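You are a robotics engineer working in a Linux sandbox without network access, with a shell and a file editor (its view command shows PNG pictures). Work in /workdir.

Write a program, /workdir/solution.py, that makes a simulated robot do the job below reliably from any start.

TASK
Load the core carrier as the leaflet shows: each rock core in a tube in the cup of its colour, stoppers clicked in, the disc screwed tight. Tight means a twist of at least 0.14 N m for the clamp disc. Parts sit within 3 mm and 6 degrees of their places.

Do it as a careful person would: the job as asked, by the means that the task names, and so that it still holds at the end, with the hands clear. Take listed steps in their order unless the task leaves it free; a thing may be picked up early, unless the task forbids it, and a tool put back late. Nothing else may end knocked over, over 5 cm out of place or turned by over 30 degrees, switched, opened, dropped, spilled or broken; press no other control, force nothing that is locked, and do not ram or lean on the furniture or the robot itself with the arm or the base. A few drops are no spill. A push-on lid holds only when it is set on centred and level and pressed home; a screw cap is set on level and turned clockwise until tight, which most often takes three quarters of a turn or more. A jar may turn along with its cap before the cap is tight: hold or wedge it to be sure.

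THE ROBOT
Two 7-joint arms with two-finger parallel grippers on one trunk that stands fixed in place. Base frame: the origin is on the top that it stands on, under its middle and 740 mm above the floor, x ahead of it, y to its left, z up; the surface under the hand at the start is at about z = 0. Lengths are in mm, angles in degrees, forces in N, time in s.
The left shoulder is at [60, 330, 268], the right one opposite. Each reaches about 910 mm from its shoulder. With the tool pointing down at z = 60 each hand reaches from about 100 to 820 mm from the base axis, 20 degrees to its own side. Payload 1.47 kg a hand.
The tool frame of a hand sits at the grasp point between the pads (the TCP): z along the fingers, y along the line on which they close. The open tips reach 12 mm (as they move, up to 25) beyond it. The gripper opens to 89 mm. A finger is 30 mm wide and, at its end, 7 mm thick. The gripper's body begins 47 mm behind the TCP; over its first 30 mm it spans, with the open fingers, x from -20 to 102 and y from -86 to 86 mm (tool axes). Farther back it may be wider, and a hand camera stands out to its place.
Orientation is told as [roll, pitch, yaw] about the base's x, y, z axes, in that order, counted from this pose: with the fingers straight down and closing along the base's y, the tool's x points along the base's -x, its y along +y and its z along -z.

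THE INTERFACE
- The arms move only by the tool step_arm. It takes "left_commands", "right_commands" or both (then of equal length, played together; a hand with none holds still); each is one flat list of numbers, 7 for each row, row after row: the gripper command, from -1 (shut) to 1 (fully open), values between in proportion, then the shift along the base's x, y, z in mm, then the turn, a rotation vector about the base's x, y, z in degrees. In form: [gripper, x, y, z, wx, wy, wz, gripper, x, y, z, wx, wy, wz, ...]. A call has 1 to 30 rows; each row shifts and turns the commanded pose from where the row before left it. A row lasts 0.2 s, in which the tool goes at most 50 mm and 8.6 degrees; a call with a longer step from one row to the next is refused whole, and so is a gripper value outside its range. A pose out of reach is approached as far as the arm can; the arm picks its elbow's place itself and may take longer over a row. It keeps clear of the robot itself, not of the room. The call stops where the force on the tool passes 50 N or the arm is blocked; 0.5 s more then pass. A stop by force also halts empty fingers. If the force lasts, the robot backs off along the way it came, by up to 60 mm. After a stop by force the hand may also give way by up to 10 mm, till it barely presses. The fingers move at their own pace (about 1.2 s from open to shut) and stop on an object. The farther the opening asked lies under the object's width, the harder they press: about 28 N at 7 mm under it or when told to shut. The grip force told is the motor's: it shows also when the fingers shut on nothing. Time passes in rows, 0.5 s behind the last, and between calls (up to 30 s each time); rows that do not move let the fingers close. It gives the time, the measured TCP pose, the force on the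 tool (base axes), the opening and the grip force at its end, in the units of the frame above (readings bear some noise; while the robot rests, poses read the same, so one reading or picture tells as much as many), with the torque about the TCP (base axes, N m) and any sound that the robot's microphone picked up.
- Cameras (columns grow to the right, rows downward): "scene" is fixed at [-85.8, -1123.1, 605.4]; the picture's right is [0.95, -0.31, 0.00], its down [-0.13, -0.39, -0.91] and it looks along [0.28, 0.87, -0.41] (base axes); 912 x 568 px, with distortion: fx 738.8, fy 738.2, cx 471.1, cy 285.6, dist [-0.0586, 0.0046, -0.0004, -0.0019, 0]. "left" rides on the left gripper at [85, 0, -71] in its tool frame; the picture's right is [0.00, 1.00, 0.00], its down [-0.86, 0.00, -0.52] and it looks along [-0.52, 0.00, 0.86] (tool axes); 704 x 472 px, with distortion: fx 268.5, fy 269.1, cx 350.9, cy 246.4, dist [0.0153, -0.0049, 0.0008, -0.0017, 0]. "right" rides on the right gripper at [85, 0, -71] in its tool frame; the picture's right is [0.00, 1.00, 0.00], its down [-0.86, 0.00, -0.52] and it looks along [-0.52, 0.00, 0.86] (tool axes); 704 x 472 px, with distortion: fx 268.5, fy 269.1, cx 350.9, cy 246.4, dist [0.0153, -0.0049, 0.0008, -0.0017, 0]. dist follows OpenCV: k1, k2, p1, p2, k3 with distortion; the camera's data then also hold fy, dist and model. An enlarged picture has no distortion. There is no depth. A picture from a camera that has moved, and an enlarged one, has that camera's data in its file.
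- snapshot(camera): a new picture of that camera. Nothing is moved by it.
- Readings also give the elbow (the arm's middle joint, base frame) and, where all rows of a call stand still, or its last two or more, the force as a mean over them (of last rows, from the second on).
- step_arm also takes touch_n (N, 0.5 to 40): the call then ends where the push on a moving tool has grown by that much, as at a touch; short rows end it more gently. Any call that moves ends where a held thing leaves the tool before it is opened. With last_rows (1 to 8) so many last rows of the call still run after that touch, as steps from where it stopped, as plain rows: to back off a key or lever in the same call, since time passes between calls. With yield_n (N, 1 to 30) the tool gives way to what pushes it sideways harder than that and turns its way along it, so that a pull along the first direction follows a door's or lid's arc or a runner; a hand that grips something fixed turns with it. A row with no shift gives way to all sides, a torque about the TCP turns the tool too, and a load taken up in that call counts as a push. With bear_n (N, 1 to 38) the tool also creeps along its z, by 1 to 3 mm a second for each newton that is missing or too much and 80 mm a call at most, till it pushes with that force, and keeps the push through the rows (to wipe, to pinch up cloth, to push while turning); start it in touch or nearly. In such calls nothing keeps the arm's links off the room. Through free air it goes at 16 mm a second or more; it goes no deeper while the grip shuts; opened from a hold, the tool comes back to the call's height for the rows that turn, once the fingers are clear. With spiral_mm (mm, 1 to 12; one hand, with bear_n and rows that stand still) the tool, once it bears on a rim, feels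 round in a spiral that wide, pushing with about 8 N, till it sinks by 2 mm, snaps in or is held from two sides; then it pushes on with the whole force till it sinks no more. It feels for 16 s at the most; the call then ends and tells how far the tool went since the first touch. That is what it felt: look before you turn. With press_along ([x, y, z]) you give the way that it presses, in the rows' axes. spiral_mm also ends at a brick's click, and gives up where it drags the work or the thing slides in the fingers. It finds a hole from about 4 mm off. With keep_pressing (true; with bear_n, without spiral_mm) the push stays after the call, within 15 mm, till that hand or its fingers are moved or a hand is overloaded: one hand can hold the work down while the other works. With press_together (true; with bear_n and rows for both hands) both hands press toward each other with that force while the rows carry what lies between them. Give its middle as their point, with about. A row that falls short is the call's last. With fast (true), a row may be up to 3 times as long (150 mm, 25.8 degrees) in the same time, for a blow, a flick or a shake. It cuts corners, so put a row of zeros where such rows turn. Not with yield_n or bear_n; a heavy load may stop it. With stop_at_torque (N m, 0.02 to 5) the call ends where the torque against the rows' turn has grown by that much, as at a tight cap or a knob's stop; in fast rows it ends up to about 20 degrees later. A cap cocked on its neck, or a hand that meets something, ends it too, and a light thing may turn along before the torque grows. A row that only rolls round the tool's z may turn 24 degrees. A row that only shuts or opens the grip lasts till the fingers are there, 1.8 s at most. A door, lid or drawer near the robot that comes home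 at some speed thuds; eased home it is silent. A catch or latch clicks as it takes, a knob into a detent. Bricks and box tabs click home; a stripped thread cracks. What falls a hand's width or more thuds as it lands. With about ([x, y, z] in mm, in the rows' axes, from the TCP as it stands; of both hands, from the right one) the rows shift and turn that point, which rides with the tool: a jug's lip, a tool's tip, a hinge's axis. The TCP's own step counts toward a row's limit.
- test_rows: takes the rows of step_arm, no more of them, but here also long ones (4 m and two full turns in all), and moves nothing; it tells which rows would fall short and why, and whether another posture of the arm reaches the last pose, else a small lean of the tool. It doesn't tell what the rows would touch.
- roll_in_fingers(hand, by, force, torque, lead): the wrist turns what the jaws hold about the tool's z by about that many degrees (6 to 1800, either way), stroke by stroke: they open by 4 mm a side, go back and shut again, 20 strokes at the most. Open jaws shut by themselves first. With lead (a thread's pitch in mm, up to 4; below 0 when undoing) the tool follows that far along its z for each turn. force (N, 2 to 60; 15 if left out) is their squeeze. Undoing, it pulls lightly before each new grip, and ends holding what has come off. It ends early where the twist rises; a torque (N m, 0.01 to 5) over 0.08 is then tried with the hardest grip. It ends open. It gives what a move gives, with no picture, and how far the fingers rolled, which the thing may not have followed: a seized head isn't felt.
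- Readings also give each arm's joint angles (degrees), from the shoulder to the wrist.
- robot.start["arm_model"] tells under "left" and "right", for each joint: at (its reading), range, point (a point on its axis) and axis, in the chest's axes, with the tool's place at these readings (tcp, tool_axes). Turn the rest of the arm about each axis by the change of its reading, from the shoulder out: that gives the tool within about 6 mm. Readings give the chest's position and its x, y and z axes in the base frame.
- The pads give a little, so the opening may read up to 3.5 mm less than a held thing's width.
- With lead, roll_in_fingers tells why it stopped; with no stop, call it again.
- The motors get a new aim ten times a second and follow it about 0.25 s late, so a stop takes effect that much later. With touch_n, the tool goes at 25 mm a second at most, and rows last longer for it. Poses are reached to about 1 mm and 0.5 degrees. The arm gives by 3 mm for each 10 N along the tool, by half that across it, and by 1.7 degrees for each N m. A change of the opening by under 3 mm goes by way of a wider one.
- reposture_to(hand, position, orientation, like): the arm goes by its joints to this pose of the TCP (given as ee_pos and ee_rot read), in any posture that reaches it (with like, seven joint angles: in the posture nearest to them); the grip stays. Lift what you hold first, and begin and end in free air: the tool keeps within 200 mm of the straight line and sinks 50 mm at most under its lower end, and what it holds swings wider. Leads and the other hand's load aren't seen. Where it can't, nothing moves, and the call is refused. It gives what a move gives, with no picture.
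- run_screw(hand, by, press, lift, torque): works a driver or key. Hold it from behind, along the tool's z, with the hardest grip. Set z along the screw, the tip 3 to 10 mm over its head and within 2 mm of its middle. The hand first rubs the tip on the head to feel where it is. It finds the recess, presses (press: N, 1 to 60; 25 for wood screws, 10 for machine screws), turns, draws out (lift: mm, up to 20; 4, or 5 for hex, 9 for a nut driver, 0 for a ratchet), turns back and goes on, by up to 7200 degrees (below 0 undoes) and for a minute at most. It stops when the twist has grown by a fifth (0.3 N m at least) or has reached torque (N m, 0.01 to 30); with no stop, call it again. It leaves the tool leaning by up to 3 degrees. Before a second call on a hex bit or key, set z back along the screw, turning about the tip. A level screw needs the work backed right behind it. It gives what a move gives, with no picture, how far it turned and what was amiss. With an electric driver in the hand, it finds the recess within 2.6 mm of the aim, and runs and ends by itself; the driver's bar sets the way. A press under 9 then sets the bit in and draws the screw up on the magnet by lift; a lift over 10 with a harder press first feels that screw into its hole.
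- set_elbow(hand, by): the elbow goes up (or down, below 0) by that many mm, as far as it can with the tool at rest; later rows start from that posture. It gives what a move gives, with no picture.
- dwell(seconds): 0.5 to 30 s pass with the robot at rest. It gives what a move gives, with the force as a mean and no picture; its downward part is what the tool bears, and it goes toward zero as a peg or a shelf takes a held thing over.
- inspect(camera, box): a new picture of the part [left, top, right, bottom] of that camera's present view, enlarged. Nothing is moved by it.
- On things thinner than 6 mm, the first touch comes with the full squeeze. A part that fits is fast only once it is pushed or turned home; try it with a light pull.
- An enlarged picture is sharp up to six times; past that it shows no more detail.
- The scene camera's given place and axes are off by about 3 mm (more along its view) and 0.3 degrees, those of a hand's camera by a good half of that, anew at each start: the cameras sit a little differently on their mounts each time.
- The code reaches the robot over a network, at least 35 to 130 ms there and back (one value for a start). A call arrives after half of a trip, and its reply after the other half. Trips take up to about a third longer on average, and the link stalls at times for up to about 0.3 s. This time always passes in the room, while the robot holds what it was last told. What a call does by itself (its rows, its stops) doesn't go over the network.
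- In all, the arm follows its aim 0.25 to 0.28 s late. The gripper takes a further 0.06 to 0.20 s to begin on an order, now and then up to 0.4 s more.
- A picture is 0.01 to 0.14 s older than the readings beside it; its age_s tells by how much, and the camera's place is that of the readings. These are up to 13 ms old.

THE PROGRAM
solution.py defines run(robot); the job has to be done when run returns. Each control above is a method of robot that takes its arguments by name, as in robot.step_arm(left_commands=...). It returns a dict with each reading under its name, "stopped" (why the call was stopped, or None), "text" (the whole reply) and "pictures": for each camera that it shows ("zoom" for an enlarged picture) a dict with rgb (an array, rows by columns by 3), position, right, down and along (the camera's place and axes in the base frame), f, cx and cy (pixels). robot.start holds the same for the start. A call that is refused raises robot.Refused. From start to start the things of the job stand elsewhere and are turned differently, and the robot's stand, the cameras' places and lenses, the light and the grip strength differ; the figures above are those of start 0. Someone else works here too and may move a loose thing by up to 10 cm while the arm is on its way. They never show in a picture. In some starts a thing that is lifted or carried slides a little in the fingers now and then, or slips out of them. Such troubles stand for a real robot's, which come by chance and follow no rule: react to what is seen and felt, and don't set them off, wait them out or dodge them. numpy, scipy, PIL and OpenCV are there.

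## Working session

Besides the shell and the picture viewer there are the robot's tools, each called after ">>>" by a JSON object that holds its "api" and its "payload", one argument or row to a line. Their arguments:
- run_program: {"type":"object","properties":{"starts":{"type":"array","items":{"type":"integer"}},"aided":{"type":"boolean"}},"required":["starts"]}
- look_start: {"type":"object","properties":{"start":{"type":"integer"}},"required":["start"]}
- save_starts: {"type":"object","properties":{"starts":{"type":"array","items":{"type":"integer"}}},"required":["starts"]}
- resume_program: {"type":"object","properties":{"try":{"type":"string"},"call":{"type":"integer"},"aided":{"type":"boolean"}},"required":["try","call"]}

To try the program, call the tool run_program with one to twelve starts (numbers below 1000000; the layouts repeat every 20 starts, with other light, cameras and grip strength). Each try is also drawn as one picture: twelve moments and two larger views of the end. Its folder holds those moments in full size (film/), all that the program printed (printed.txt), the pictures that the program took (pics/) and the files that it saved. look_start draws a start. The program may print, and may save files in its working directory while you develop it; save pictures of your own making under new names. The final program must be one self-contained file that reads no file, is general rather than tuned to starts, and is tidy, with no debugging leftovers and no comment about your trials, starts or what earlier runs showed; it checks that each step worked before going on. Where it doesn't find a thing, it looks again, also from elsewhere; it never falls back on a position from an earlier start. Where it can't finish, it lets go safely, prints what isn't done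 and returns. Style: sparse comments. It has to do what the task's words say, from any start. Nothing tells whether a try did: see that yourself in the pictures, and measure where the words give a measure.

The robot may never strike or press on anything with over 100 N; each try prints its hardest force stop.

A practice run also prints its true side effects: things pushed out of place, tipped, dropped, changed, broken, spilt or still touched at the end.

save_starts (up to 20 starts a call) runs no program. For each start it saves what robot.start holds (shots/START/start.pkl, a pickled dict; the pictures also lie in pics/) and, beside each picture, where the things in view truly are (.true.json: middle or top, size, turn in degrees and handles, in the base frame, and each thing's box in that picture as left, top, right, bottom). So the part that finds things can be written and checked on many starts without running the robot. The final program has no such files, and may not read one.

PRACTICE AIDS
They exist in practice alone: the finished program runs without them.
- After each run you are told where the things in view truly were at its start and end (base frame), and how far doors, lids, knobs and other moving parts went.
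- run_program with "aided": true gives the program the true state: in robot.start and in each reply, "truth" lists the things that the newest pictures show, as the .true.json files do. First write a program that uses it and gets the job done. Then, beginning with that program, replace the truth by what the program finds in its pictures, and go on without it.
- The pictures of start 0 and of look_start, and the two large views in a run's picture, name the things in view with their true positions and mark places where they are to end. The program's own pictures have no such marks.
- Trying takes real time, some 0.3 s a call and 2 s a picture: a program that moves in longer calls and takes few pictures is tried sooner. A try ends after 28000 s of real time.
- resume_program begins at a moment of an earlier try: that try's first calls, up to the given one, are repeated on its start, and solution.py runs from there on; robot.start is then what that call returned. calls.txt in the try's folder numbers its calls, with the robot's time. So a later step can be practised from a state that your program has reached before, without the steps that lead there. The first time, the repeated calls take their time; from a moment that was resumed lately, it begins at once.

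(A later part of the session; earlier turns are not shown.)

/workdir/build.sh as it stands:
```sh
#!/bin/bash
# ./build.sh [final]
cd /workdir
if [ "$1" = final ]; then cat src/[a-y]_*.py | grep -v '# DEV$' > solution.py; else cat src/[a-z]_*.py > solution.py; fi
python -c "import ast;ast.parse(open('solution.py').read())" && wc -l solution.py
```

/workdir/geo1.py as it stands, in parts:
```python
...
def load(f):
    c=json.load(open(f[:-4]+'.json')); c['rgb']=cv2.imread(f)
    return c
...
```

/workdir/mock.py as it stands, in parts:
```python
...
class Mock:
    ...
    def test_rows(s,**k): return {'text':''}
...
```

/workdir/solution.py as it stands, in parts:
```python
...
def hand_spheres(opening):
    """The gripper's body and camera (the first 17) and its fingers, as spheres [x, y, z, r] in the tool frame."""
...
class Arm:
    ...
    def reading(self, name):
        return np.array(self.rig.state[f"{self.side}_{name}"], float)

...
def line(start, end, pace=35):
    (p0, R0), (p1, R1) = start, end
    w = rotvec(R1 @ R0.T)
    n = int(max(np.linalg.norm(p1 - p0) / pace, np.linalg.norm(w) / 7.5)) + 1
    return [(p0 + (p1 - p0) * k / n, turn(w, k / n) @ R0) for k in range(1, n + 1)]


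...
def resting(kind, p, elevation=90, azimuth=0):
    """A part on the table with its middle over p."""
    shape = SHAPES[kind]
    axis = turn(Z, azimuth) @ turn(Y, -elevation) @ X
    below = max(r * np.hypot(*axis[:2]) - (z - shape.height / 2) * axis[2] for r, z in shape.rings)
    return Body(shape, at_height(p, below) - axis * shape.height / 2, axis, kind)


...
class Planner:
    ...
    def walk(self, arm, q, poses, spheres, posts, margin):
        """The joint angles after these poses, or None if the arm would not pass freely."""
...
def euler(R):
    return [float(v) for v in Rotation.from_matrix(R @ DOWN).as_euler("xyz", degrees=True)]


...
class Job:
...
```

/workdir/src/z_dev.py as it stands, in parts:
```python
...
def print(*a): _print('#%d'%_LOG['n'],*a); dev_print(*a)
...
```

>>> {"api": "run_program", "payload": {
  "starts": [110,111,112,113,115,116,117,118,119,120]
}}

```text
start 110: the program ran to its end; ended at 662 s after 453 calls; force stops 0; side effects: none; picture: runs/039_start110/film.png
truly, at the start (base frame, mm): core tube middle [177.0, 273.0, 29.0], turned 142.0 degrees; red rock core middle [249.0, 159.0, 22.0], turned 167.0 degrees; core tube middle [198.0, 213.0, 29.0], turned -64.0 degrees; black rock core middle [299.0, 125.0, 22.0], turned 171.0 degrees; core tube middle [239.0, 437.0, 29.0], turned -117.0 degrees; white rock core middle [269.0, -75.0, 22.0], turned 32.0 degrees; core tube middle [195.0, -65.0, 29.0], turned 78.0 degrees; green rock core middle [429.0, -25.0, 22.0], turned -62.0 degrees; tube stopper middle [303.0, 297.0, 10.0], turned 103.0 degrees; tube stopper middle [302.0, 352.0, 10.0], turned 31.0 degrees; tube stopper middle [383.0, 48.0, 10.0], turned -72.0 degrees; tube stopper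 middle [340.0, 219.0, 10.0], turned -68.0 degrees; clamp disc middle [285.0, -292.0, 12.0], turned 10.0 degrees; core carrier leaflet middle [570.0, 57.0, 133.0], turned -91.0 degrees
truly, at the end (base frame, mm): core tube middle [250.0, 76.0, 35.0], turned 128.0 degrees; core tube middle [249.0, 24.0, 35.0], turned 27.0 degrees; white rock core middle [249.0, 76.0, 32.0], turned 34.0 degrees; green rock core middle [250.0, 23.0, 32.0], turned -113.0 degrees; tube stopper middle [301.0, 76.0, 67.0], turned -2.0 degrees; tube stopper middle [249.0, 24.0, 67.0], turned 76.0 degrees; tube stopper middle [301.0, 25.0, 67.0], turned -72.0 degrees; tube stopper middle [250.0, 76.0, 67.0], turned -98.0 degrees; clamp disc middle [275.0, 50.0, 88.0], turned 3.0 degrees
The carrier is loaded and clamped.

start 111: the program ran to its end; ended at 630 s after 459 calls; force stops 0; side effects: none; picture: runs/039_start111/film.png
truly, at the start (base frame, mm): core tube middle [419.0, 108.0, 29.0], turned -6.0 degrees; red rock core middle [220.0, 243.0, 22.0], turned 17.0 degrees; core tube middle [159.0, 520.0, 29.0], turned -61.0 degrees; black rock core middle [228.0, 181.0, 22.0], turned -54.0 degrees; core tube middle [438.0, 408.0, 29.0], turned 106.0 degrees; white rock core middle [436.0, 234.0, 22.0], turned -132.0 degrees; core tube middle [301.0, 138.0, 29.0], turned -163.0 degrees; green rock core middle [446.0, -31.0, 22.0], turned -139.0 degrees; tube stopper middle [346.0, 394.0, 10.0], turned -64.0 degrees; tube stopper middle [446.0, 554.0, 10.0], turned 167.0 degrees; tube stopper middle [414.0, 483.0, 10.0], turned 34.0 degrees; tube stopper middle [374.0, 169.0, 10.0], turned -25.0 degrees; clamp disc middle [123.0, -46.0, 12.0],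 turned 70.0 degrees; core carrier leaflet middle [606.0, 232.0, 133.0], turned -91.0 degrees
truly, at the end (base frame, mm): red rock core middle [351.0, 224.0, 32.0], turned 17.0 degrees; core tube middle [299.0, 275.0, 35.0], turned -166.0 degrees; black rock core middle [351.0, 275.0, 32.0], turned 11.0 degrees; core tube middle [350.0, 275.0, 35.0], turned 150.0 degrees; white rock core middle [300.0, 275.0, 32.0], turned -136.0 degrees; core tube middle [299.0, 225.0, 35.0], turned -101.0 degrees; green rock core middle [300.0, 224.0, 32.0], turned -87.0 degrees; tube stopper middle [299.0, 225.0, 67.0], turned -64.0 degrees; tube stopper middle [350.0, 275.0, 67.0], turned -178.0 degrees; tube stopper middle [299.0, 275.0, 67.0], turned -41.0 degrees; tube stopper middle [350.0, 225.0, 67.0], turned -40.0 degrees; clamp disc middle [325.0, 250.0, 88.0], turned -143.0 degrees
The carrier is loaded and clamped.

start 112: the program ran to its end; ended at 697 s after 499 calls; force stops 0; side effects: none; picture: runs/039_start112/film.png
truly, at the start (base frame, mm): core tube middle [374.0, 135.0, 29.0], turned -21.0 degrees; red rock core middle [452.0, -86.0, 22.0], turned 53.0 degrees; core tube middle [461.0, 93.0, 29.0], turned 34.0 degrees; black rock core middle [107.0, 20.0, 22.0], turned -96.0 degrees; core tube middle [152.0, -142.0, 29.0], turned 175.0 degrees; white rock core middle [409.0, 1.0, 22.0], turned -120.0 degrees; core tube middle [181.0, 160.0, 29.0], turned -36.0 degrees; green rock core middle [205.0, -180.0, 22.0], turned 72.0 degrees; tube stopper middle [166.0, 253.0, 10.0], turned 56.0 degrees; tube stopper middle [174.0, 330.0, 10.0], turned -48.0 degrees; tube stopper middle [359.0, 267.0, 10.0], turned -168.0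 degrees; tube stopper middle [185.0, 8.0, 10.0], turned 139.0 degrees; clamp disc middle [291.0, -75.0, 12.0], turned -65.0 degrees; core carrier leaflet middle [607.0, 29.0, 133.0], turned -92.0 degrees
truly, at the end (base frame, mm): core tube middle [299.0, 24.0, 35.0], turned -18.0 degrees; red rock core middle [350.0, 26.0, 32.0], turned 125.0 degrees; core tube middle [350.0, 75.0, 35.0], turned 49.0 degrees; black rock core middle [349.0, 76.0, 32.0], turned -112.0 degrees; core tube middle [300.0, 76.0, 35.0], turned -110.0 degrees; white rock core middle [300.0, 75.0, 32.0], turned -68.0 degrees; core tube middle [350.0, 25.0, 35.0], turned 26.0 degrees; green rock core middle [299.0, 24.0, 32.0], turned 63.0 degrees; tube stopper middle [299.0, 24.0, 67.0], turned 125.0 degrees; tube stopper middle [350.0, 25.0, 67.0], turned -94.0 degrees; tube stopper middle [300.0, 76.0, 67.0], turned 162.0 degrees; tube stopper middle [350.0, 75.0, 67.0], turned 109.0 degrees; clamp disc middle [325.0, 50.0, 88.0], turned -80.0 degrees
The carrier is loaded and clamped.

start 113: the program ran to its end; ended at 711 s after 509 calls; force stops 0; side effects: none; picture: runs/039_start113/film.png
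truly, at the start (base frame, mm): core tube middle [190.0, -5.0, 29.0], turned 31.0 degrees; red rock core middle [323.0, -289.0, 22.0], turned -129.0 degrees; core tube middle [392.0, 90.0, 29.0], turned 62.0 degrees; black rock core middle [309.0, -25.0, 22.0], turned 92.0 degrees; core tube middle [227.0, 117.0, 29.0], turned -93.0 degrees; white rock core middle [252.0, -206.0, 22.0], turned -153.0 degrees; core tube middle [267.0, 31.0, 29.0], turned -19.0 degrees; green rock core middle [323.0, -175.0, 22.0], turned -131.0 degrees; tube stopper middle [394.0, 170.0, 10.0], turned -21.0 degrees; tube stopper middle [427.0, 4.0, 10.0], turned 45.0 degrees; clamp disc middle [307.0, -427.0, 12.0], turned 91.0 degrees; core carrier leaflet middle [566.0, -66.0, 133.0], turned -89.0 degrees
truly, at the end (base frame, mm): red rock core middle [302.0, -125.0, 32.0], turned -161.0 degrees; core tube middle [301.0, -125.0, 35.0], turned -29.0 degrees; black rock core middle [301.0, -73.0, 32.0], turned 93.0 degrees; core tube middle [250.0, -125.0, 35.0], turned -121.0 degrees; core tube middle [300.0, -74.0, 35.0], turned -34.0 degrees; green rock core middle [250.0, -126.0, 32.0], turned -146.0 degrees; tube stopper middle [301.0, -125.0, 67.0], turned -173.0 degrees; tube stopper middle [300.0, -74.0, 67.0], turned 30.0 degrees; tube stopper middle [250.0, -125.0, 67.0], turned -3.0 degrees; clamp disc middle [275.0, -100.0, 88.0], turned 157.0 degrees
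The carrier is loaded and clamped.

start 115: the program ran to its end; ended at 743 s after 540 calls; force stops 0; side effects: none; picture: runs/039_start115/film.png
truly, at the start (base frame, mm): core tube middle [163.0, -214.0, 29.0], turned -158.0 degrees; red rock core middle [224.0, 38.0, 22.0], turned -139.0 degrees; core tube middle [441.0, 154.0, 29.0], turned -96.0 degrees; black rock core middle [200.0, 100.0, 22.0], turned 176.0 degrees; core tube middle [357.0, -138.0, 29.0], turned 122.0 degrees; white rock core middle [422.0, -95.0, 22.0], turned -131.0 degrees; core tube middle [464.0, 251.0, 29.0], turned 132.0 degrees; green rock core middle [204.0, -60.0, 22.0], turned 104.0 degrees; tube stopper middle [468.0, -25.0, 10.0], turned 91.0 degrees; tube stopper middle [304.0, 53.0, 10.0], turned 139.0 degrees; tube stopper middle [389.0, 55.0, 10.0], turned 114.0 degrees; tube stopper middle [169.0, 187.0, 10.0], turned -15.0 degrees; clamp disc middle [364.0, -237.0, 12.0], turned -116.0 degrees; core carrier leaflet middle [613.0, -49.0, 133.0], turned -89.0 degrees
truly, at the end (base frame, mm): core tube middle [300.0, -75.0, 35.0], turned -156.0 degrees; red rock core middle [352.0, -76.0, 32.0], turned 148.0 degrees; core tube middle [299.0, -24.0, 35.0], turned -110.0 degrees; black rock core middle [351.0, -24.0, 32.0], turned 148.0 degrees; core tube middle [350.0, -25.0, 35.0], turned 140.0 degrees; white rock core middle [299.0, -24.0, 32.0], turned -60.0 degrees; green rock core middle [300.0, -75.0, 32.0], turned 90.0 degrees; tube stopper middle [351.0, -75.0, 67.0], turned -163.0 degrees; tube stopper middle [350.0, -25.0, 67.0], turned 124.0 degrees; tube stopper middle [300.0, -75.0, 67.0], turned 114.0 degrees; tube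 stopper middle [299.0, -24.0, 67.0], turned -122.0 degrees; clamp disc middle [325.0, -50.0, 88.0], turned -88.0 degrees
Trying again: the stopper is not between the fingers
The carrier is loaded and clamped.

start 116: the program ran to its end; ended at 719 s after 514 calls; force stops 0; side effects: none; picture: runs/039_start116/film.png
truly, at the start (base frame, mm): core tube middle [447.0, -92.0, 29.0], turned -52.0 degrees; red rock core middle [153.0, -276.0, 22.0], turned 96.0 degrees; core tube middle [415.0, 60.0, 29.0], turned -20.0 degrees; black rock core middle [464.0, -189.0, 22.0], turned -6.0 degrees; core tube middle [478.0, 108.0, 29.0], turned -109.0 degrees; white rock core middle [298.0, 13.0, 22.0], turned -109.0 degrees; core tube middle [186.0, -187.0, 29.0], turned -71.0 degrees; green rock core middle [402.0, -147.0, 22.0], turned -162.0 degrees; tube stopper middle [404.0, 185.0, 10.0], turned -20.0 degrees; tube stopper middle [94.0, 186.0, 10.0], turned -174.0 degrees; tube stopper middle [256.0, -289.0, 10.0], turned -45.0 degrees; clamp disc middle [459.0, -436.0, 12.0], turned 60.0 degrees
truly, at the end (base frame, mm): core tube middle [299.0, -175.0, 35.0], turned -52.0 degrees; red rock core middle [351.0, -176.0, 32.0], turned 42.0 degrees; core tube middle [350.0, -124.0, 35.0], turned -32.0 degrees; black rock core middle [350.0, -125.0, 32.0], turned 6.0 degrees; core tube middle [299.0, -124.0, 35.0], turned -106.0 degrees; white rock core middle [300.0, -125.0, 32.0], turned -109.0 degrees; core tube middle [351.0, -175.0, 35.0], turned -40.0 degrees; green rock core middle [299.0, -175.0, 32.0], turned -161.0 degrees; tube stopper middle [299.0, -124.0, 67.0], turned -34.0 degrees; tube stopper middle [351.0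, -175.0, 67.0], turned -145.0 degrees; tube stopper middle [350.0, -124.0, 67.0], turned 168.0 degrees; tube stopper middle [299.0, -175.0, 67.0], turned -75.0 degrees; clamp disc middle [325.0, -150.0, 88.0], turned 104.0 degrees
The carrier is loaded and clamped.

start 117: the program ran to its end; ended at 649 s after 451 calls; force stops 0; side effects: none; picture: runs/039_start117/film.png
truly, at the start (base frame, mm): core tube middle [215.0, 305.0, 29.0], turned -94.0 degrees; red rock core middle [405.0, -70.0, 22.0], turned -104.0 degrees; core tube middle [424.0, 112.0, 29.0], turned -171.0 degrees; black rock core middle [253.0, -287.0, 22.0], turned -5.0 degrees; core tube middle [255.0, 361.0, 29.0], turned 65.0 degrees; white rock core middle [99.0, -173.0, 22.0], turned -176.0 degrees; core tube middle [222.0, 19.0, 29.0], turned -104.0 degrees; green rock core middle [362.0, -32.0, 22.0], turned 2.0 degrees; tube stopper middle [351.0, 348.0, 10.0], turned -166.0 degrees; tube stopper middle [390.0, 172.0, 10.0], turned -51.0 degrees; tube stopper middle [384.0, 290.0, 10.0], turned -129.0 degrees; clamp disc middle [254.0, -97.0, 12.0], turned 45.0 degrees; core carrier leaflet middle [613.0, 36.0, 133.0], turned -91.0 degrees
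truly, at the end (base frame, mm): core tube middle [299.0, 75.0, 35.0], turned -124.0 degrees; red rock core middle [350.0, 24.0, 32.0], turned -96.0 degrees; core tube middle [351.0, 75.0, 35.0], turned -156.0 degrees; black rock core middle [351.0, 76.0, 32.0], turned 147.0 degrees; core tube middle [351.0, 25.0, 35.0], turned 4.0 degrees; white rock core middle [299.0, 76.0, 32.0], turned 121.0 degrees; core tube middle [300.0, 25.0, 35.0], turned -104.0 degrees; green rock core middle [300.0, 25.0, 32.0], turned -56.0 degrees; tube stopper middle [351.0, 25.0, 67.0], turned 149.0 degrees; tube stopper middle [351.0, 75.0, 67.0], turned -155.0 degrees; tube stopper middle [300.0, 25.0, 67.0], turned -85.0 degrees; tube stopper middle [299.0, 75.0, 67.0], turned 53.0 degrees; clamp disc middle [325.0, 50.0, 88.0], turned 60.0 degrees
The carrier is loaded and clamped.

start 118: the program ran to its end; ended at 552 s after 1105 calls; force stops 0; side effects: none; picture: runs/039_start118/film.png
truly, at the start (base frame, mm): core tube middle [148.0, 154.0, 29.0], turned -141.0 degrees; red rock core middle [28.0, -91.0, 22.0], turned 42.0 degrees; core tube middle [293.0, 252.0, 29.0], turned -98.0 degrees; black rock core middle [71.0, -222.0, 22.0], turned 20.0 degrees; core tube middle [327.0, 142.0, 29.0], turned -10.0 degrees; white rock core middle [167.0, 49.0, 22.0], turned 62.0 degrees; core tube middle [380.0, 363.0, 29.0], turned 116.0 degrees; green rock core middle [173.0, -30.0, 22.0], turned -158.0 degrees; tube stopper middle [32.0, 114.0, 10.0], turned -172.0 degrees; tube stopper middle [244.0, 118.0, 10.0], turned -61.0 degrees; tube stopper middle [287.0, -98.0, 10.0], turned 71.0 degrees; tube stopper middle [276.0, -177.0,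 10.0], turned -98.0 degrees; clamp disc middle [267.0, -279.0, 12.0], turned 102.0 degrees; core carrier leaflet middle [534.0, 37.0, 133.0], turned -93.0 degrees
truly, at the end (base frame, mm): core tube middle [249.0, -25.0, 35.0], turned 144.0 degrees; red rock core middle [28.0, -91.0, 22.0], turned 42.0 degrees; core tube middle [300.0, -26.0, 35.0], turned -142.0 degrees; black rock core middle [71.0, -222.0, 22.0], turned 20.0 degrees; core tube middle [310.0, 200.0, 29.0], turned 75.0 degrees; white rock core middle [167.0, 49.0, 22.0], turned 62.0 degrees; core tube middle [250.0, 26.0, 35.0], turned 56.0 degrees; green rock core middle [173.0, -30.0, 22.0], turned -158.0 degrees; tube stopper middle [32.0, 114.0, 10.0], turned -172.0 degrees; tube stopper middle [244.0, 118.0, 10.0], turned -61.0 degrees; tube stopper middle [287.0, -98.0, 10.0], turned 71.0 degrees; tube stopper middle [276.0, -177.0, 10.0], turned -98.0 degrees; clamp disc middle [267.0, -279.0, 12.0], turned 102.0 degrees; core carrier leaflet middle [534.0, 37.0, 133.0], turned -93.0 degrees
gain: the tube slipped out of the fingers
Trying again: the left hand finds no way
Trying again: the left hand finds no way
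Trying again: the left hand finds no way
Trying again: the left hand finds no way
Trying again: the left hand finds no way
Trying again: the left hand finds no way
Trying again: the left hand finds no way
Trying again: the left hand finds no way
Trying again: the left hand finds no way
Trying again: the left hand finds no way
Trying again: the left hand finds no way
Trying again: the left hand finds no way
Trying again: the left hand finds no way
Trying again: the left hand finds no way
Trying again: the left hand finds no way
Trying again: the left hand finds no way
Trying again: the left hand finds no way
Trying again: the left hand finds no way
Trying again: the left hand finds no way
Trying again: the left hand finds no way
Trying again: the left hand finds no way
Trying again: the left hand finds no way
Trying again: the left hand finds no way
Trying again: the left hand finds no way
Trying again: the left hand finds no way
Trying again: the left hand finds no way
Trying again: the left hand finds no way
Trying again: the left hand finds no way
Trying again: the left hand finds no way
Trying again: the left hand finds no way
Trying again: the left hand finds no way
Trying again: the left hand finds no way
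Trying again: the left hand finds no way
Trying again: the left hand finds no way
Trying again: the left hand finds no way
Trying again: the left hand finds no way
Trying again: the left hand finds no way
Trying again: the left hand finds no way
Trying again: the left hand finds no way
Trying again: the left hand finds no way
Trying again: the left hand finds no way
Trying again: the left hand finds no way
Trying again: the left hand finds no way
Trying again: the left hand finds no way
Trying again: the left hand finds no way
Trying again: the left hand finds no way
Trying again: the left hand finds no way
Trying again: the left hand finds no way
Trying again: the left hand finds no way
Trying again: the left hand finds no way
Trying again: the left hand finds no way
Trying again: the left hand finds no way
Trying again: the left hand finds no way
Trying again: the left hand finds no way
Not done: tube in the black cup, core in the black cup, core in the white cup, core in the green cup, core in the red cup, stopper in the black cup, stopper in the white cup, stopper in the green cup, stopper in the red cup, disc screwed tight

start 119: the program ran to its end; ended at 755 s after 515 calls; force stops 0; side effects: none; picture: runs/039_start119/film.png
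truly, at the start (base frame, mm): core tube middle [90.0, -132.0, 29.0], turned -167.0 degrees; red rock core middle [290.0, -254.0, 22.0], turned 63.0 degrees; core tube middle [326.0, -168.0, 29.0], turned 76.0 degrees; black rock core middle [258.0, -31.0, 22.0], turned -68.0 degrees; core tube middle [132.0, -244.0, 29.0], turned -23.0 degrees; core tube middle [351.0, 117.0, 29.0], turned -78.0 degrees; green rock core middle [48.0, -224.0, 22.0], turned 175.0 degrees; tube stopper middle [-23.0, -123.0, 10.0], turned -160.0 degrees; tube stopper middle [220.0, 149.0, 10.0], turned 91.0 degrees; tube stopper middle [234.0, 53.0, 10.0], turned 141.0 degrees; tube stopper middle [112.0, 113.0, 10.0], turned -124.0 degrees; clamp disc middle [218.0, -347.0, 12.0], turned 166.0 degrees; core carrier leaflet middle [511.0, -171.0, 133.0], turned -90.0 degrees
truly, at the end (base frame, mm): core tube middle [200.0, -176.0, 35.0], turned 177.0 degrees; core tube middle [250.0, -125.0, 35.0], turned 91.0 degrees; black rock core middle [251.0, -124.0, 32.0], turned -74.0 degrees; white rock core middle [200.0, -125.0, 32.0], turned -110.0 degrees; core tube middle [200.0, -124.0, 35.0], turned 119.0 degrees; green rock core middle [199.0, -176.0, 32.0], turned 152.0 degrees; tube stopper middle [200.0, -176.0, 67.0], turned 95.0 degrees; tube stopper middle [200.0, -124.0, 67.0], turned -29.0 degrees; tube stopper middle [251.0, -175.0, 67.0], turned -63.0 degrees; clamp disc middle [225.0, -150.0, 88.0], turned -150.0 degrees
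The carrier is loaded and clamped.

start 120: the program ran to its end; ended at 628 s after 449 calls; force stops 0; side effects: none; picture: runs/039_start120/film.png
truly, at the start (base frame, mm): core tube middle [242.0, 213.0, 29.0], turned 106.0 degrees; red rock core middle [404.0, -4.0, 22.0], turned 14.0 degrees; core tube middle [468.0, 37.0, 29.0], turned 140.0 degrees; black rock core middle [265.0, -213.0, 22.0], turned 125.0 degrees; core tube middle [452.0, 267.0, 29.0], turned -48.0 degrees; white rock core middle [270.0, -256.0, 22.0], turned 45.0 degrees; core tube middle [222.0, 67.0, 29.0], turned -47.0 degrees; green rock core middle [275.0, -129.0, 22.0], turned 121.0 degrees; tube stopper middle [211.0, 161.0, 10.0], turned 31.0 degrees; tube stopper middle [393.0, 56.0, 10.0], turned -133.0 degrees; tube stopper middle [223.0, -78.0, 10.0], turned -105.0 degrees; tube stopper middle [423.0, -154.0, 10.0], turned -44.0 degrees; clamp disc middle [362.0, -305.0, 12.0], turned 81.0 degrees; core carrier leaflet middle [614.0, -50.0, 133.0], turned -90.0 degrees
truly, at the end (base frame, mm): core tube middle [299.0, -24.0, 35.0], turned 89.0 degrees; red rock core middle [351.0, -77.0, 32.0], turned -5.0 degrees; core tube middle [300.0, -75.0, 35.0], turned 141.0 degrees; black rock core middle [349.0, -24.0, 32.0], turned 95.0 degrees; core tube middle [351.0, -76.0, 35.0], turned -81.0 degrees; white rock core middle [300.0, -24.0, 32.0], turned 72.0 degrees; core tube middle [350.0, -24.0, 35.0], turned -76.0 degrees; green rock core middle [299.0, -75.0, 32.0], turned 58.0 degrees; tube stopper middle [350.0, -24.0, 67.0], turned 1.0 degrees; tube stopper middle [299.0, -24.0, 67.0], turned -133.0 degrees; tube stopper middle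 [351.0, -76.0, 67.0], turned -89.0 degrees; tube stopper middle [300.0, -75.0, 67.0], turned -29.0 degrees; clamp disc middle [325.0, -50.0, 88.0], turned 126.0 degrees
The carrier is loaded and clamped.
```

View /workdir/runs/039_start118/film.png

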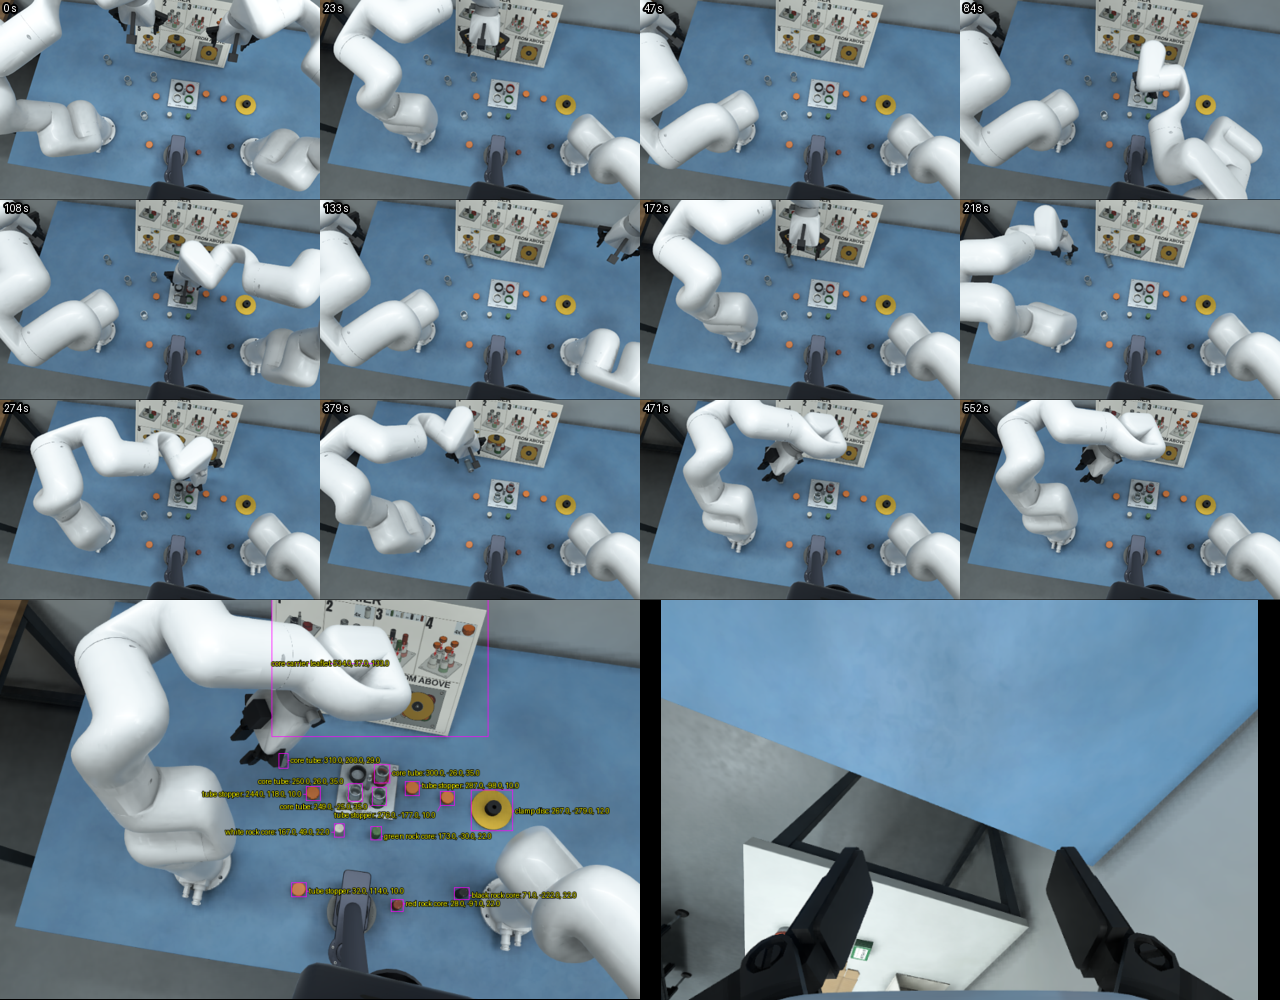

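```bash
cd /workdir; uniq -c runs/039_start118/printed.txt; python - <<'E'
import json,glob,os,numpy as np
calls={int(l.split()[0]):l.split() for l in open('runs/039_start118/calls.txt')}
fs=sorted(glob.glob('runs/039_start118/pics/*.json'))
out=[]
for f in fs:
    j=json.load(open(f)); n=int(os.path.basename(f).split('_')[0])
    if n>70: out.append(f"{os.path.basename(f)[:5]}{np.round(j['position']).astype(int).tolist()}")
print(' '.join(out))
print(' '.join(f"{n}{c[3][0]}{c[3][1]}" for n,c in calls.items() if 160<n<360))
E
```

```text
      1 Trying again: the tube slipped out of the fingers
     54 Trying again: the left hand finds no way
      1 Not done: tube in the black cup, core in the black cup, core in the white cup, core in the green cup, core in the red cup, stopper in the black cup, stopper in the white cup, stopper in the green cup, stopper in the red cup, disc screwed tight
075_z[311, -77, 216] 084_z[319, 71, 217] 090_z[187, 5, 216] 099_r[369, 216, 173] 101_z[369, 216, 173] 106_z[369, 217, 131] 119_r[323, -314, 362] 125_r[340, -300, 368] 130_r[314, -107, 360] 134_r[299, -104, 368] 145_l[327, 317, 360] 150_l[339, 298, 366] 154_l[314, 111, 360] 158_l[299, 99, 366] 166_z[396, 264, 192] 174_z[484, 146, 191] 179_z[338, 128, 192] 187_l[464, 363, 171] 189_z[464, 363, 171] 196_z[464, 363, 131] 202_z[292, -45, 170] 211_z[291, -50, 197] 219_l[376, 230, 172] 221_z[376, 230, 172] 226_z[376, 229, 130] 233_z[340, -100, 173] 241_z[343, -99, 197] 248_l[202, 66, 148] 250_z[202, 66, 148] 259_z[200, 65, 106] 265_z[176, -97, 146] 277_z[178, -99, 177] 284_l[455, 205, 197] 287_z[455, 205, 197] 290_z[454, 205, 125] 297_z[338, 148, 190] 299_l[338, 148, 190] 313_z[378, 259, 192] 320_z[461, 139, 192] 325_z[315, 126, 192] 333_l[380, 171, 210] 335_z[380, 171, 210] 339_z[378, 170, 139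] 346_z[371, 91, 100] 348_l[371, 91, 100]
161st 162st 163st 164st 165st 166in 167st 168te 169st 170st 171st 172in 173st 174st 175st 176st 177st 178st 179st 180in 181te 182te 183st 184st 185st 186st 187sn 188st 189in 190st 191st 192st 193st 194in 195st 196te 197st 198st 199st 200in 201st 202st 203st 204st 205st 206st 207in 208te 209te 210st 211st 212st 213st 214sn 215st 216in 217st 218st 219st 220st 221st 222st 223st 224in 225st 226te 227st 228st 229st 230in 231st 232st 233st 234st 235st 236st 237st 238st 239st 240st 241in 242te 243te 244st 245st 246st 247st 248sn 249st 250in 251st 252st 253in 254st 255st 256te 257st 258st 259st 260in 261st 262sn 263st 264st 265st 266st 267re 268te 269st 270st 271st 272st 273st 274in 275st 276re 277te 278st 279st 280st 281in 282te 283st 284st 285st 286in 287te 288te 289st 290st 291st 292st 293sn 294st 295in 296st 297st 298st 299in 300st 301te 302st 303st 304st 305in 306st 307sn 308st 309st 310st 311st 312st 313st 314te 315te 316te 317te 318te 319te 320te 321te 322te 323te 324te 325te 326te 327te 328te 329te 330te 331te 332te 333te 334st 335st 336te 337te 338te 339te 340te 341te 342te 343te 344te 345te 346te 347te 348te 349te 350te 351te 352te 353te 354te 355te 356te 357te 358te 359te
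```

>>> {"api": "save_starts", "payload": {
  "starts": [118]
}}

```text
shots/118: start.pkl, pics/000_scene.true.json, pics/000_right.true.json, pics/000_left.true.json
```

```bash
cd /workdir && cat src/g_room.py && cat > ex_118.py <<'E'

def setup(robot):
    import pickle
    now=robot.start
    class P:
        start=pickle.load(open('/workdir/shots/118/start.pkl','rb'))
        def __getattr__(self,k): return getattr(robot,k)
    job=Job(P()); job.rig.state=now; r=job.room; a=job.rig.arms[0]
    r.centre,r.yaw=np.array([275.,0,0]),0.
    S=pickle.load(open('/workdir/runs/037_start107/states.pkl','rb')); s=S[max(k for k in S if k!='start')]
    r.table,r.leaflet=s['room']['table'],s['room']['leaflet']
    print(r.leaflet)
    r.parts=[replace(resting(k,np.array([x,y,0.])),score=.5,detail=1) for k,x,y in [('tube',310,200),('red',28,-91),('black',71,-222),('white',167,49),('green',173,-30),('stopper',32,114),('stopper',244,118),('stopper',287,-98),('stopper',276,-177),('disc',267,-279)]]
    r.filled=dict(black=0,white=1,green=1,red=1); job.active=a; job.ready=True; a.grip=a.opening/44.5-1
    return job
def run(robot):
    job=setup(robot); a=job.rig.arms[0]
    print(a.pos,euler(a.R),a.joints,a.opening,a.limits.T,a.reading('elbow'))
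    for name,d in (('up',Z),('back',-a.R[:,2]),('x',X),('-x',-X),('y',Y),('-y',-Y)):
        rows=[float(v) for _ in range(8) for v in (a.grip,*(10*d),0,0,0)]
        print(name,robot.test_rows(left_commands=rows)['text'][:250], job.planner.walk(a,a.joints,line((a.pos,a.R),(a.pos+80*d,a.R),10),hand_spheres(40),[],-99))
    for name,w in (('x',X),('-x',-X),('y',Y),('-y',-Y),('z',Z),('-z',-Z)):
        rows=[float(v) for _ in range(8) for v in (a.grip,0,0,5,*(4*w))]
        print('turn',name,robot.test_rows(left_commands=rows)['text'][:250])
E
./build.sh && cat ex_118.py >> solution.py
```

```text
# ---------------------------------------------------------------- the room

FIELD = (-90, -660), (660, 660)
SEAT_HEIGHTS = {TUBE: 6, CORE: 10, STOPPER: 57, DISC: 76}
MOUTHS = {TUBE: 26, CORE: 64, STOPPER: 64, DISC: 95}  # the height of what a part goes into or onto


class Room:
    """What is known of the table and of all that is on it."""

    def __init__(self, arms):
        self.arms = arms
        self.centre, self.yaw = None, 0.0
        self.leaflet = self.table = None
        self.parts = []
        self.filled = dict.fromkeys(CUPS, 0)
        self.clamped = False

    def seat(self, kind, colour=None):
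        """A part at its place in the carrier."""
        at = self.centre + (turn(Z, self.yaw) @ CUPS[colour] if colour else 0)
        return Body(SHAPES[kind], at_height(at, SEAT_HEIGHTS[SHAPES[kind]]), kind=kind)

    def contents(self):
        bodies = [self.seat(kind, colour) for colour, count in self.filled.items()
                  for kind in ("tube", colour, "stopper")[:count]]
        return bodies + [self.seat("disc")] * self.clamped

    def fill(self, colour, part):
        if colour is None:
            self.clamped = True
        else:
            self.filled[colour] += 1 + bool(part.core)

    def open_seats(self, kind):
        """The colours of the cups that this kind of part would go to next."""
        if kind == "disc":
            return [None] * (min(self.filled.values()) == 3)
        return [colour for colour, count in self.filled.items() if ("tube", colour, "stopper", "")[count] == kind]

    def strays(self):
        """The parts that lie loose on the carrier."""
        return [part for part in self.parts if self.plate.distance(part.middle) < 0]

    def in_hand(self):
        return [arm.load.placed(arm.pos, arm.R) for arm in self.arms if arm.load]

    def carrier(self):
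        return carrier_bodies(self.centre, self.yaw) + self.contents()

    @property
    def plate(self):
        return Plate(self.centre, self.yaw)

    def from_leaflet(self, points):
        """Distance to the leaflet, which leans back from its foot, and to the wall behind it."""
        if self.leaflet is None:
            return np.full(len(points), np.inf)
        foot, yaw = self.leaflet
        u, v, z = ((points - foot) @ turn(Z, yaw)).T
        return np.minimum(np.max([np.abs(v) - 213, (0.51 * z - u) / 1.12 - 3, z - 268], axis=0), 180 - u)

    def free(self, points, margin=0):
        """Whether points lie on the open table top, so far from all fixed things."""
        flat = np.reshape(points, (-1, 3)) * [1, 1, 0]
        stand = np.array(STAND)
        space = np.min([-(flat[:, :2] @ self.table[:, :2].T + self.table[:, 2]).max(1) - 4, self.from_leaflet(flat),
                        self.plate.distance(flat) + 4,
                        (np.linalg.norm(flat[:, None, :2] - stand[:, :2], axis=2) - stand[:, 2]).min(1)], axis=0)
        return (space > 4 + margin).reshape(np.shape(points)[:-1])

    def posts(self, without=None):
        """All upright obstacles but the given body and what it goes into."""
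        bodies = [b for b in self.parts if without is None or gap(b.middle, without.middle) > 8]
        bodies += [b for b in self.carrier() if without is None or gap(b.middle, without.middle) > 3]
        return np.array(STAND + [post for body in bodies for post in body.posts()])

    def clearance(self, spheres, posts):
        points, r = spheres[:, :3], spheres[:, 3]
        floor = np.where(self.plate.distance(points) < r + 1, Plate.TOP, 0)
        below = (points[:, 2] - r - floor) * np.where(r < 6, 6, 1)  # fingertips may come nearer to it than the rest
        return min(clear_of_posts(spheres, posts), clear_of_spheres(spheres, MAST), below.min(),
                   (self.from_leaflet(points) - r).min())

    def missing(self, kind):
        """How many parts of this kind are not accounted for."""
        total = 4 if kind in ("tube", "stopper") else 1
        return total - sum(kind in (body.kind, body.core) for body in self.parts + self.contents() + self.in_hand())

    def lost(self):
        return sum(max(0, self.missing(kind)) for kind in SHAPES)

    def around(self, body):
        """The things that may hide this one."""
        carrier = [*self.carrier(), self.plate] if gap(self.centre, body.middle) < 200 else []
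        return carrier + [b for b in self.parts if b is not body and 15 < gap(b.middle, body.middle) < 120]

    def update(self, views, low=FIELD[0], high=FIELD[1]):
        """Takes over the upright parts that the views show, and drops those whose place is seen empty."""
        found = find_parts(Plan(views, low, high), self.free, self.carrier())
        kept = [old for old in self.parts if not any(seen_empty(view, old) for view in views)]
        self.parts = separate(found + kept, lambda b: 99 if b.studied else b.score * b.detail)

    def suspects(self, views):
        """What the views show that may be a missing part."""
        known = [b for b in self.parts if b.studied or b.score > 0.5] + self.carrier() + [self.plate] + stand_bodies()
        plan = Plan([view.without(known) for view in views], *FIELD)
        kinds = [kind for kind in SHAPES if self.missing(kind) > 0]
        found = [body for kind in kinds for body in find_fallen(plan, kind, self.free, self.carrier())]
        return [body for body in found if self.free(body.middle)]

    def near(self, body, within):
        """The known part that is nearest to this body and looks like it."""
        parts = [b for b in self.parts if b.kind in lookalikes(body.kind) and gap(b.middle, body.middle) < within]
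        return min(parts, key=lambda b: gap(b.middle, body.middle), default=None)

    def exchange(self, old, new):
        self.parts = separate([b for b in self.parts if b is not old] + [new] * bool(new), lambda b: b is new)
2013 solution.py
```

>>> {"api": "resume_program", "payload": {
  "try": "039_start118",
  "call": 313,
  "aided": true
}}

```text
start 118: the program ran to its end; ended at 419 s after 12 calls; force stops 0; side effects: none; picture: runs/041_start118/film.png
truly, at the start (base frame, mm): core tube middle [148.0, 154.0, 29.0], turned -141.0 degrees; red rock core middle [28.0, -91.0, 22.0], turned 42.0 degrees; core tube middle [293.0, 252.0, 29.0], turned -98.0 degrees; black rock core middle [71.0, -222.0, 22.0], turned 20.0 degrees; core tube middle [327.0, 142.0, 29.0], turned -10.0 degrees; white rock core middle [167.0, 49.0, 22.0], turned 62.0 degrees; core tube middle [380.0, 363.0, 29.0], turned 116.0 degrees; green rock core middle [173.0, -30.0, 22.0], turned -158.0 degrees; tube stopper middle [32.0, 114.0, 10.0], turned -172.0 degrees; tube stopper middle [244.0, 118.0, 10.0], turned -61.0 degrees; tube stopper middle [287.0, -98.0, 10.0], turned 71.0 degrees; tube stopper middle [276.0, -177.0, 10.0], turned -98.0 degrees; clamp disc middle [267.0, -279.0, 12.0], turned 102.0 degrees; core carrier leaflet middle [534.0, 37.0, 133.0], turned -93.0 degrees
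truly, at the end (base frame, mm): core tube middle [249.0, -25.0, 35.0], turned 144.0 degrees; red rock core middle [28.0, -91.0, 22.0], turned 42.0 degrees; core tube middle [300.0, -26.0, 35.0], turned -142.0 degrees; black rock core middle [71.0, -222.0, 22.0], turned 20.0 degrees; core tube middle [310.0, 200.0, 29.0], turned 75.0 degrees; white rock core middle [167.0, 49.0, 22.0], turned 62.0 degrees; core tube middle [250.0, 26.0, 35.0], turned 56.0 degrees; green rock core middle [173.0, -30.0, 22.0], turned -158.0 degrees; tube stopper middle [32.0, 114.0, 10.0], turned -172.0 degrees; tube stopper middle [244.0, 118.0, 10.0], turned -61.0 degrees; tube stopper middle [287.0, -98.0, 10.0], turned 71.0 degrees; tube stopper middle [276.0, -177.0, 10.0], turned -98.0 degrees; clamp disc middle [267.0, -279.0, 12.0], turned 102.0 degrees; core carrier leaflet middle [534.0, 37.0, 133.0], turned -93.0 degrees
#0 (array([447.5, -35. ,   0. ]), np.float64(-2.0))
#0 [313.2 187.9 183. ] [-0.4000000000000006, -44.60000000000001, 120.3] [  12.7   38.1   39.1  102.7  153.5  -94.7 -175.2] 38.4 [[-175. -116. -175.   -3. -175.  -95. -175.]
 [ 175.  118.  175.  181.  175.  178.  175.]] [261.9 250.4 474.4]
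#0 up left hand would fall short: row 1, 2, 3, 4, 5, 6, 7, 8 (row 1: joint 6, 7 at its end (1 is at the shoulder); short by 9.0 mm and 0.0 degrees; another posture of the arm reaches the last pose) None
#0 back left hand would fall short: row 1, 2, 3, 4, 5, 6, 7, 8 (row 1: joint 6, 7 at its end (1 is at the shoulder); short by 9.0 mm and 0.0 degrees; another posture of the arm reaches the last pose) None
#0 x left hand would fall short: row 1, 2, 3, 4, 5, 6, 7, 8 (row 1: joint 6, 7 at its end (1 is at the shoulder); short by 9.0 mm and 0.0 degrees; another posture of the arm reaches the last pose) None
#0 -x every row is in reach [  14.21   29.33   43.01  117.31  161.45  -87.8  -169.51]
#0 y every row is in reach None
#0 -y left hand would fall short: row 2, 4, 6, 8 (row 2: joint 6, 7 at its end (1 is at the shoulder); short by 11.0 mm and 0.0 degrees; another posture of the arm reaches the last pose) None
#0 turn x left hand would fall short: row 1, 2, 3, 4, 5, 6, 7, 8 (row 1: joint 6, 7 at its end (1 is at the shoulder); short by 6.0 mm and 4.0 degrees; another posture of the arm reaches the last pose)
#0 turn -x every row is in reach
#0 turn y left hand would fall short: row 1, 2, 3, 4, 5, 6, 7, 8 (row 1: joint 6, 7 at its end (1 is at the shoulder); short by 6.0 mm and 4.0 degrees; another posture of the arm reaches the last pose)
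#0 turn -y every row is in reach
#0 turn z left hand would fall short: row 2, 5, 8 (row 2: joint 6, 7 at its end (1 is at the shoulder); short by 6.0 mm and 3.0 degrees; another posture of the arm reaches the last pose)
#0 turn -z left hand would fall short: row 1, 2, 3, 4, 5, 6, 7, 8 (row 1: joint 6, 7 at its end (1 is at the shoulder); short by 5.0 mm and 3.0 degrees; another posture of the arm reaches the last pose)
```

```bash
cd /workdir && cat ed.py && cat mock.py | head -50 && python - <<'E'
import re,glob,numpy as np
Q=[]
for f in glob.glob('runs/0[12]9*/trace.txt')+glob.glob('runs/02*/trace.txt')+glob.glob('runs/03*/trace.txt'):
    for l in open(f):
        if '. step_a' in l:
            m=re.findall(r'\[([-\d ]+)\]',l)
            m=[x for x in m if len(x.split())==7]
            if m: Q.append((f[5:17],l.split()[0],*map(int,m[0].split())))
A=np.array([q[2:] for q in Q]); print(len(A)); print(A.min(0),A.max(0)); print(np.percentile(A[:,5],[.1,.5,1,2,5,50]), np.percentile(abs(A[:,4]),[50,95,99,99.5,99.9]))
for q in Q:
    if q[7]<-25: print(q)
E
```

```text
def sub(f,a,b,n=1):
    s=open('/workdir/src/'+f).read(); assert s.count(a)>=1,(f,a); open('/workdir/src/'+f,'w').write(s.replace(a,b) if n==0 else s.replace(a,b,n))
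def between(f,a,b,new):
    s=open('/workdir/src/'+f).read(); i=s.index(a); j=s.index(b,i) if b else len(s); open('/workdir/src/'+f,'w').write(s[:i]+new+s[j:])
from vt import *
import pickle
def dev_call(*a): pass
class Mock:
    class Refused(Exception): pass
    def __init__(s,n): s.start=pickle.load(open(f'/workdir/shots/{n}/start.pkl','rb'))
    def test_rows(s,**k): return {'text':''}
def mockjob(n=0,centre=(325,-50,0)):
    job=Job(Mock(n)); r=job.room; r.centre=np.array(centre,float); r.table=ConvexHull([[-80,-600],[640,-600],[640,600],[-80,600]]).equations; r.leaflet=(np.array([525.,-50,0]),0)
    st=job.rig.state=dict(job.rig.state)
    for a in job.rig.arms:
        p,R=job.parking(a); st[a.side+'_ee_pos']=p; st[a.side+'_ee_rot']=euler(R); st[a.side+'_joint angles']=a.upright_posture(p,R)
    job.use=lambda arm:None
    return job
if __name__=='__main__':
    job=mockjob(); r=job.room
    for kind,el,az,p in [('tube',90,0,(300,150)),('tube',0,30,(300,150)),('tube',-90,0,(300,150)),('red',0,0,(325,24)),('tube',0,0,(325,27)),('stopper',0,0,(325,28)),('stopper',32,40,(300,150)),('stopper',-90,0,(300,150)),('disc',90,0,(300,-250)),('disc',70,0,(300,-250)),('red',0,90,(251,-50)),('red',0,0,(325,4.5)),('tube',0,0,(325,9)),('stopper',90,0,(325,-3)),('stopper',90,0,(325,4)),('stopper',0,0,(325,3)),('stopper',0,90,(325,3)),('red',90,0,(325,-5)),('red',0,90,(512,-50)),('red',0,90,(66,0))]:
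        b=resting(kind,np.array([*p,0.]),el,az)
        if r.plate.distance(b.middle)<0: b=b.placed(np.array([0,0,6]))
        r.parts=[b]; r.filled=dict.fromkeys(CUPS,{'tube':0,'stopper':2,'disc':3}.get(kind,1)); t=time.time()
        c=job.choose([b],True)
        print(kind,el,az,p,round(time.time()-t,1),c and (c[0].side,c[1].origin,c[1].axis,'lean',round(np.degrees(np.arccos(-c[2].pose[1][2,2]))),c[2].opening,len(job.deliveries(c[0],c[1])),can_rest(b,[*r.carrier(),r.plate])))

    r.filled={'black':2,'white':1,'green':1,'red':1}; ax=unit(np.array([.28,-.08,.96])); b=Body(CORE,np.array([329,-35,45.])-22*ax,ax,'white',studied=True); r.parts=[b]
    print(job.choose([b],True)); c=job.make_way([b]); print(c[0].side,c[1],c[2].pose[0],r.filled,r.missing('black'),r.missing('tube'),job.due(),len(r.strays()))
8342
[-152  -98 -133   25 -162  -79 -167] [126  66 155 179 136 136 157]
[-30. -11.  12.  22.  25.  46.] [  6.     52.     81.    108.295 146.   ]
('019_start92/', '#506', -88, -29, 149, 140, 31, -30, 6)
('019_start92/', '#507', -88, -29, 149, 140, 31, -30, 6)
('019_start92/', '#509', -88, -29, 149, 140, 31, -30, 6)
('019_start92/', '#511', -88, -30, 149, 139, 31, -30, 6)
('019_start92/', '#512', -95, -42, 155, 136, 24, -38, 17)
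('019_start92/', '#513', -95, -42, 155, 136, 24, -38, 17)
('019_start92/', '#515', -94, -42, 155, 136, 25, -37, 16)
('019_start92/', '#516', -94, -42, 155, 136, 25, -37, 16)
('019_start92/', '#517', -94, -42, 155, 136, 25, -37, 16)
('028_start60/', '#253', 81, 29, -4, 135, 23, -27, -7)
('028_start60/', '#254', 81, 29, -4, 135, 23, -27, -7)
('028_start60/', '#256', 82, 29, -5, 135, 25, -26, -7)
('028_start60/', '#257', 82, 29, -5, 135, 25, -26, -7)
('028_start60/', '#258', 82, 29, -5, 135, 25, -26, -7)
('028_start60/', '#524', -57, -46, 139, 142, 39, -27, 29)
('028_start60/', '#525', -57, -46, 139, 142, 39, -27, 29)
('028_start60/', '#527', -56, -46, 138, 142, 39, -26, 29)
('028_start60/', '#528', -56, -46, 138, 142, 39, -26, 29)
('038_start60/', '#554', 71, 21, -52, 88, -162, -79, 17)
('038_start60/', '#555', 71, 21, -52, 88, -162, -79, 17)
('038_start60/', '#557', 71, 21, -52, 88, -162, -79, 17)
```

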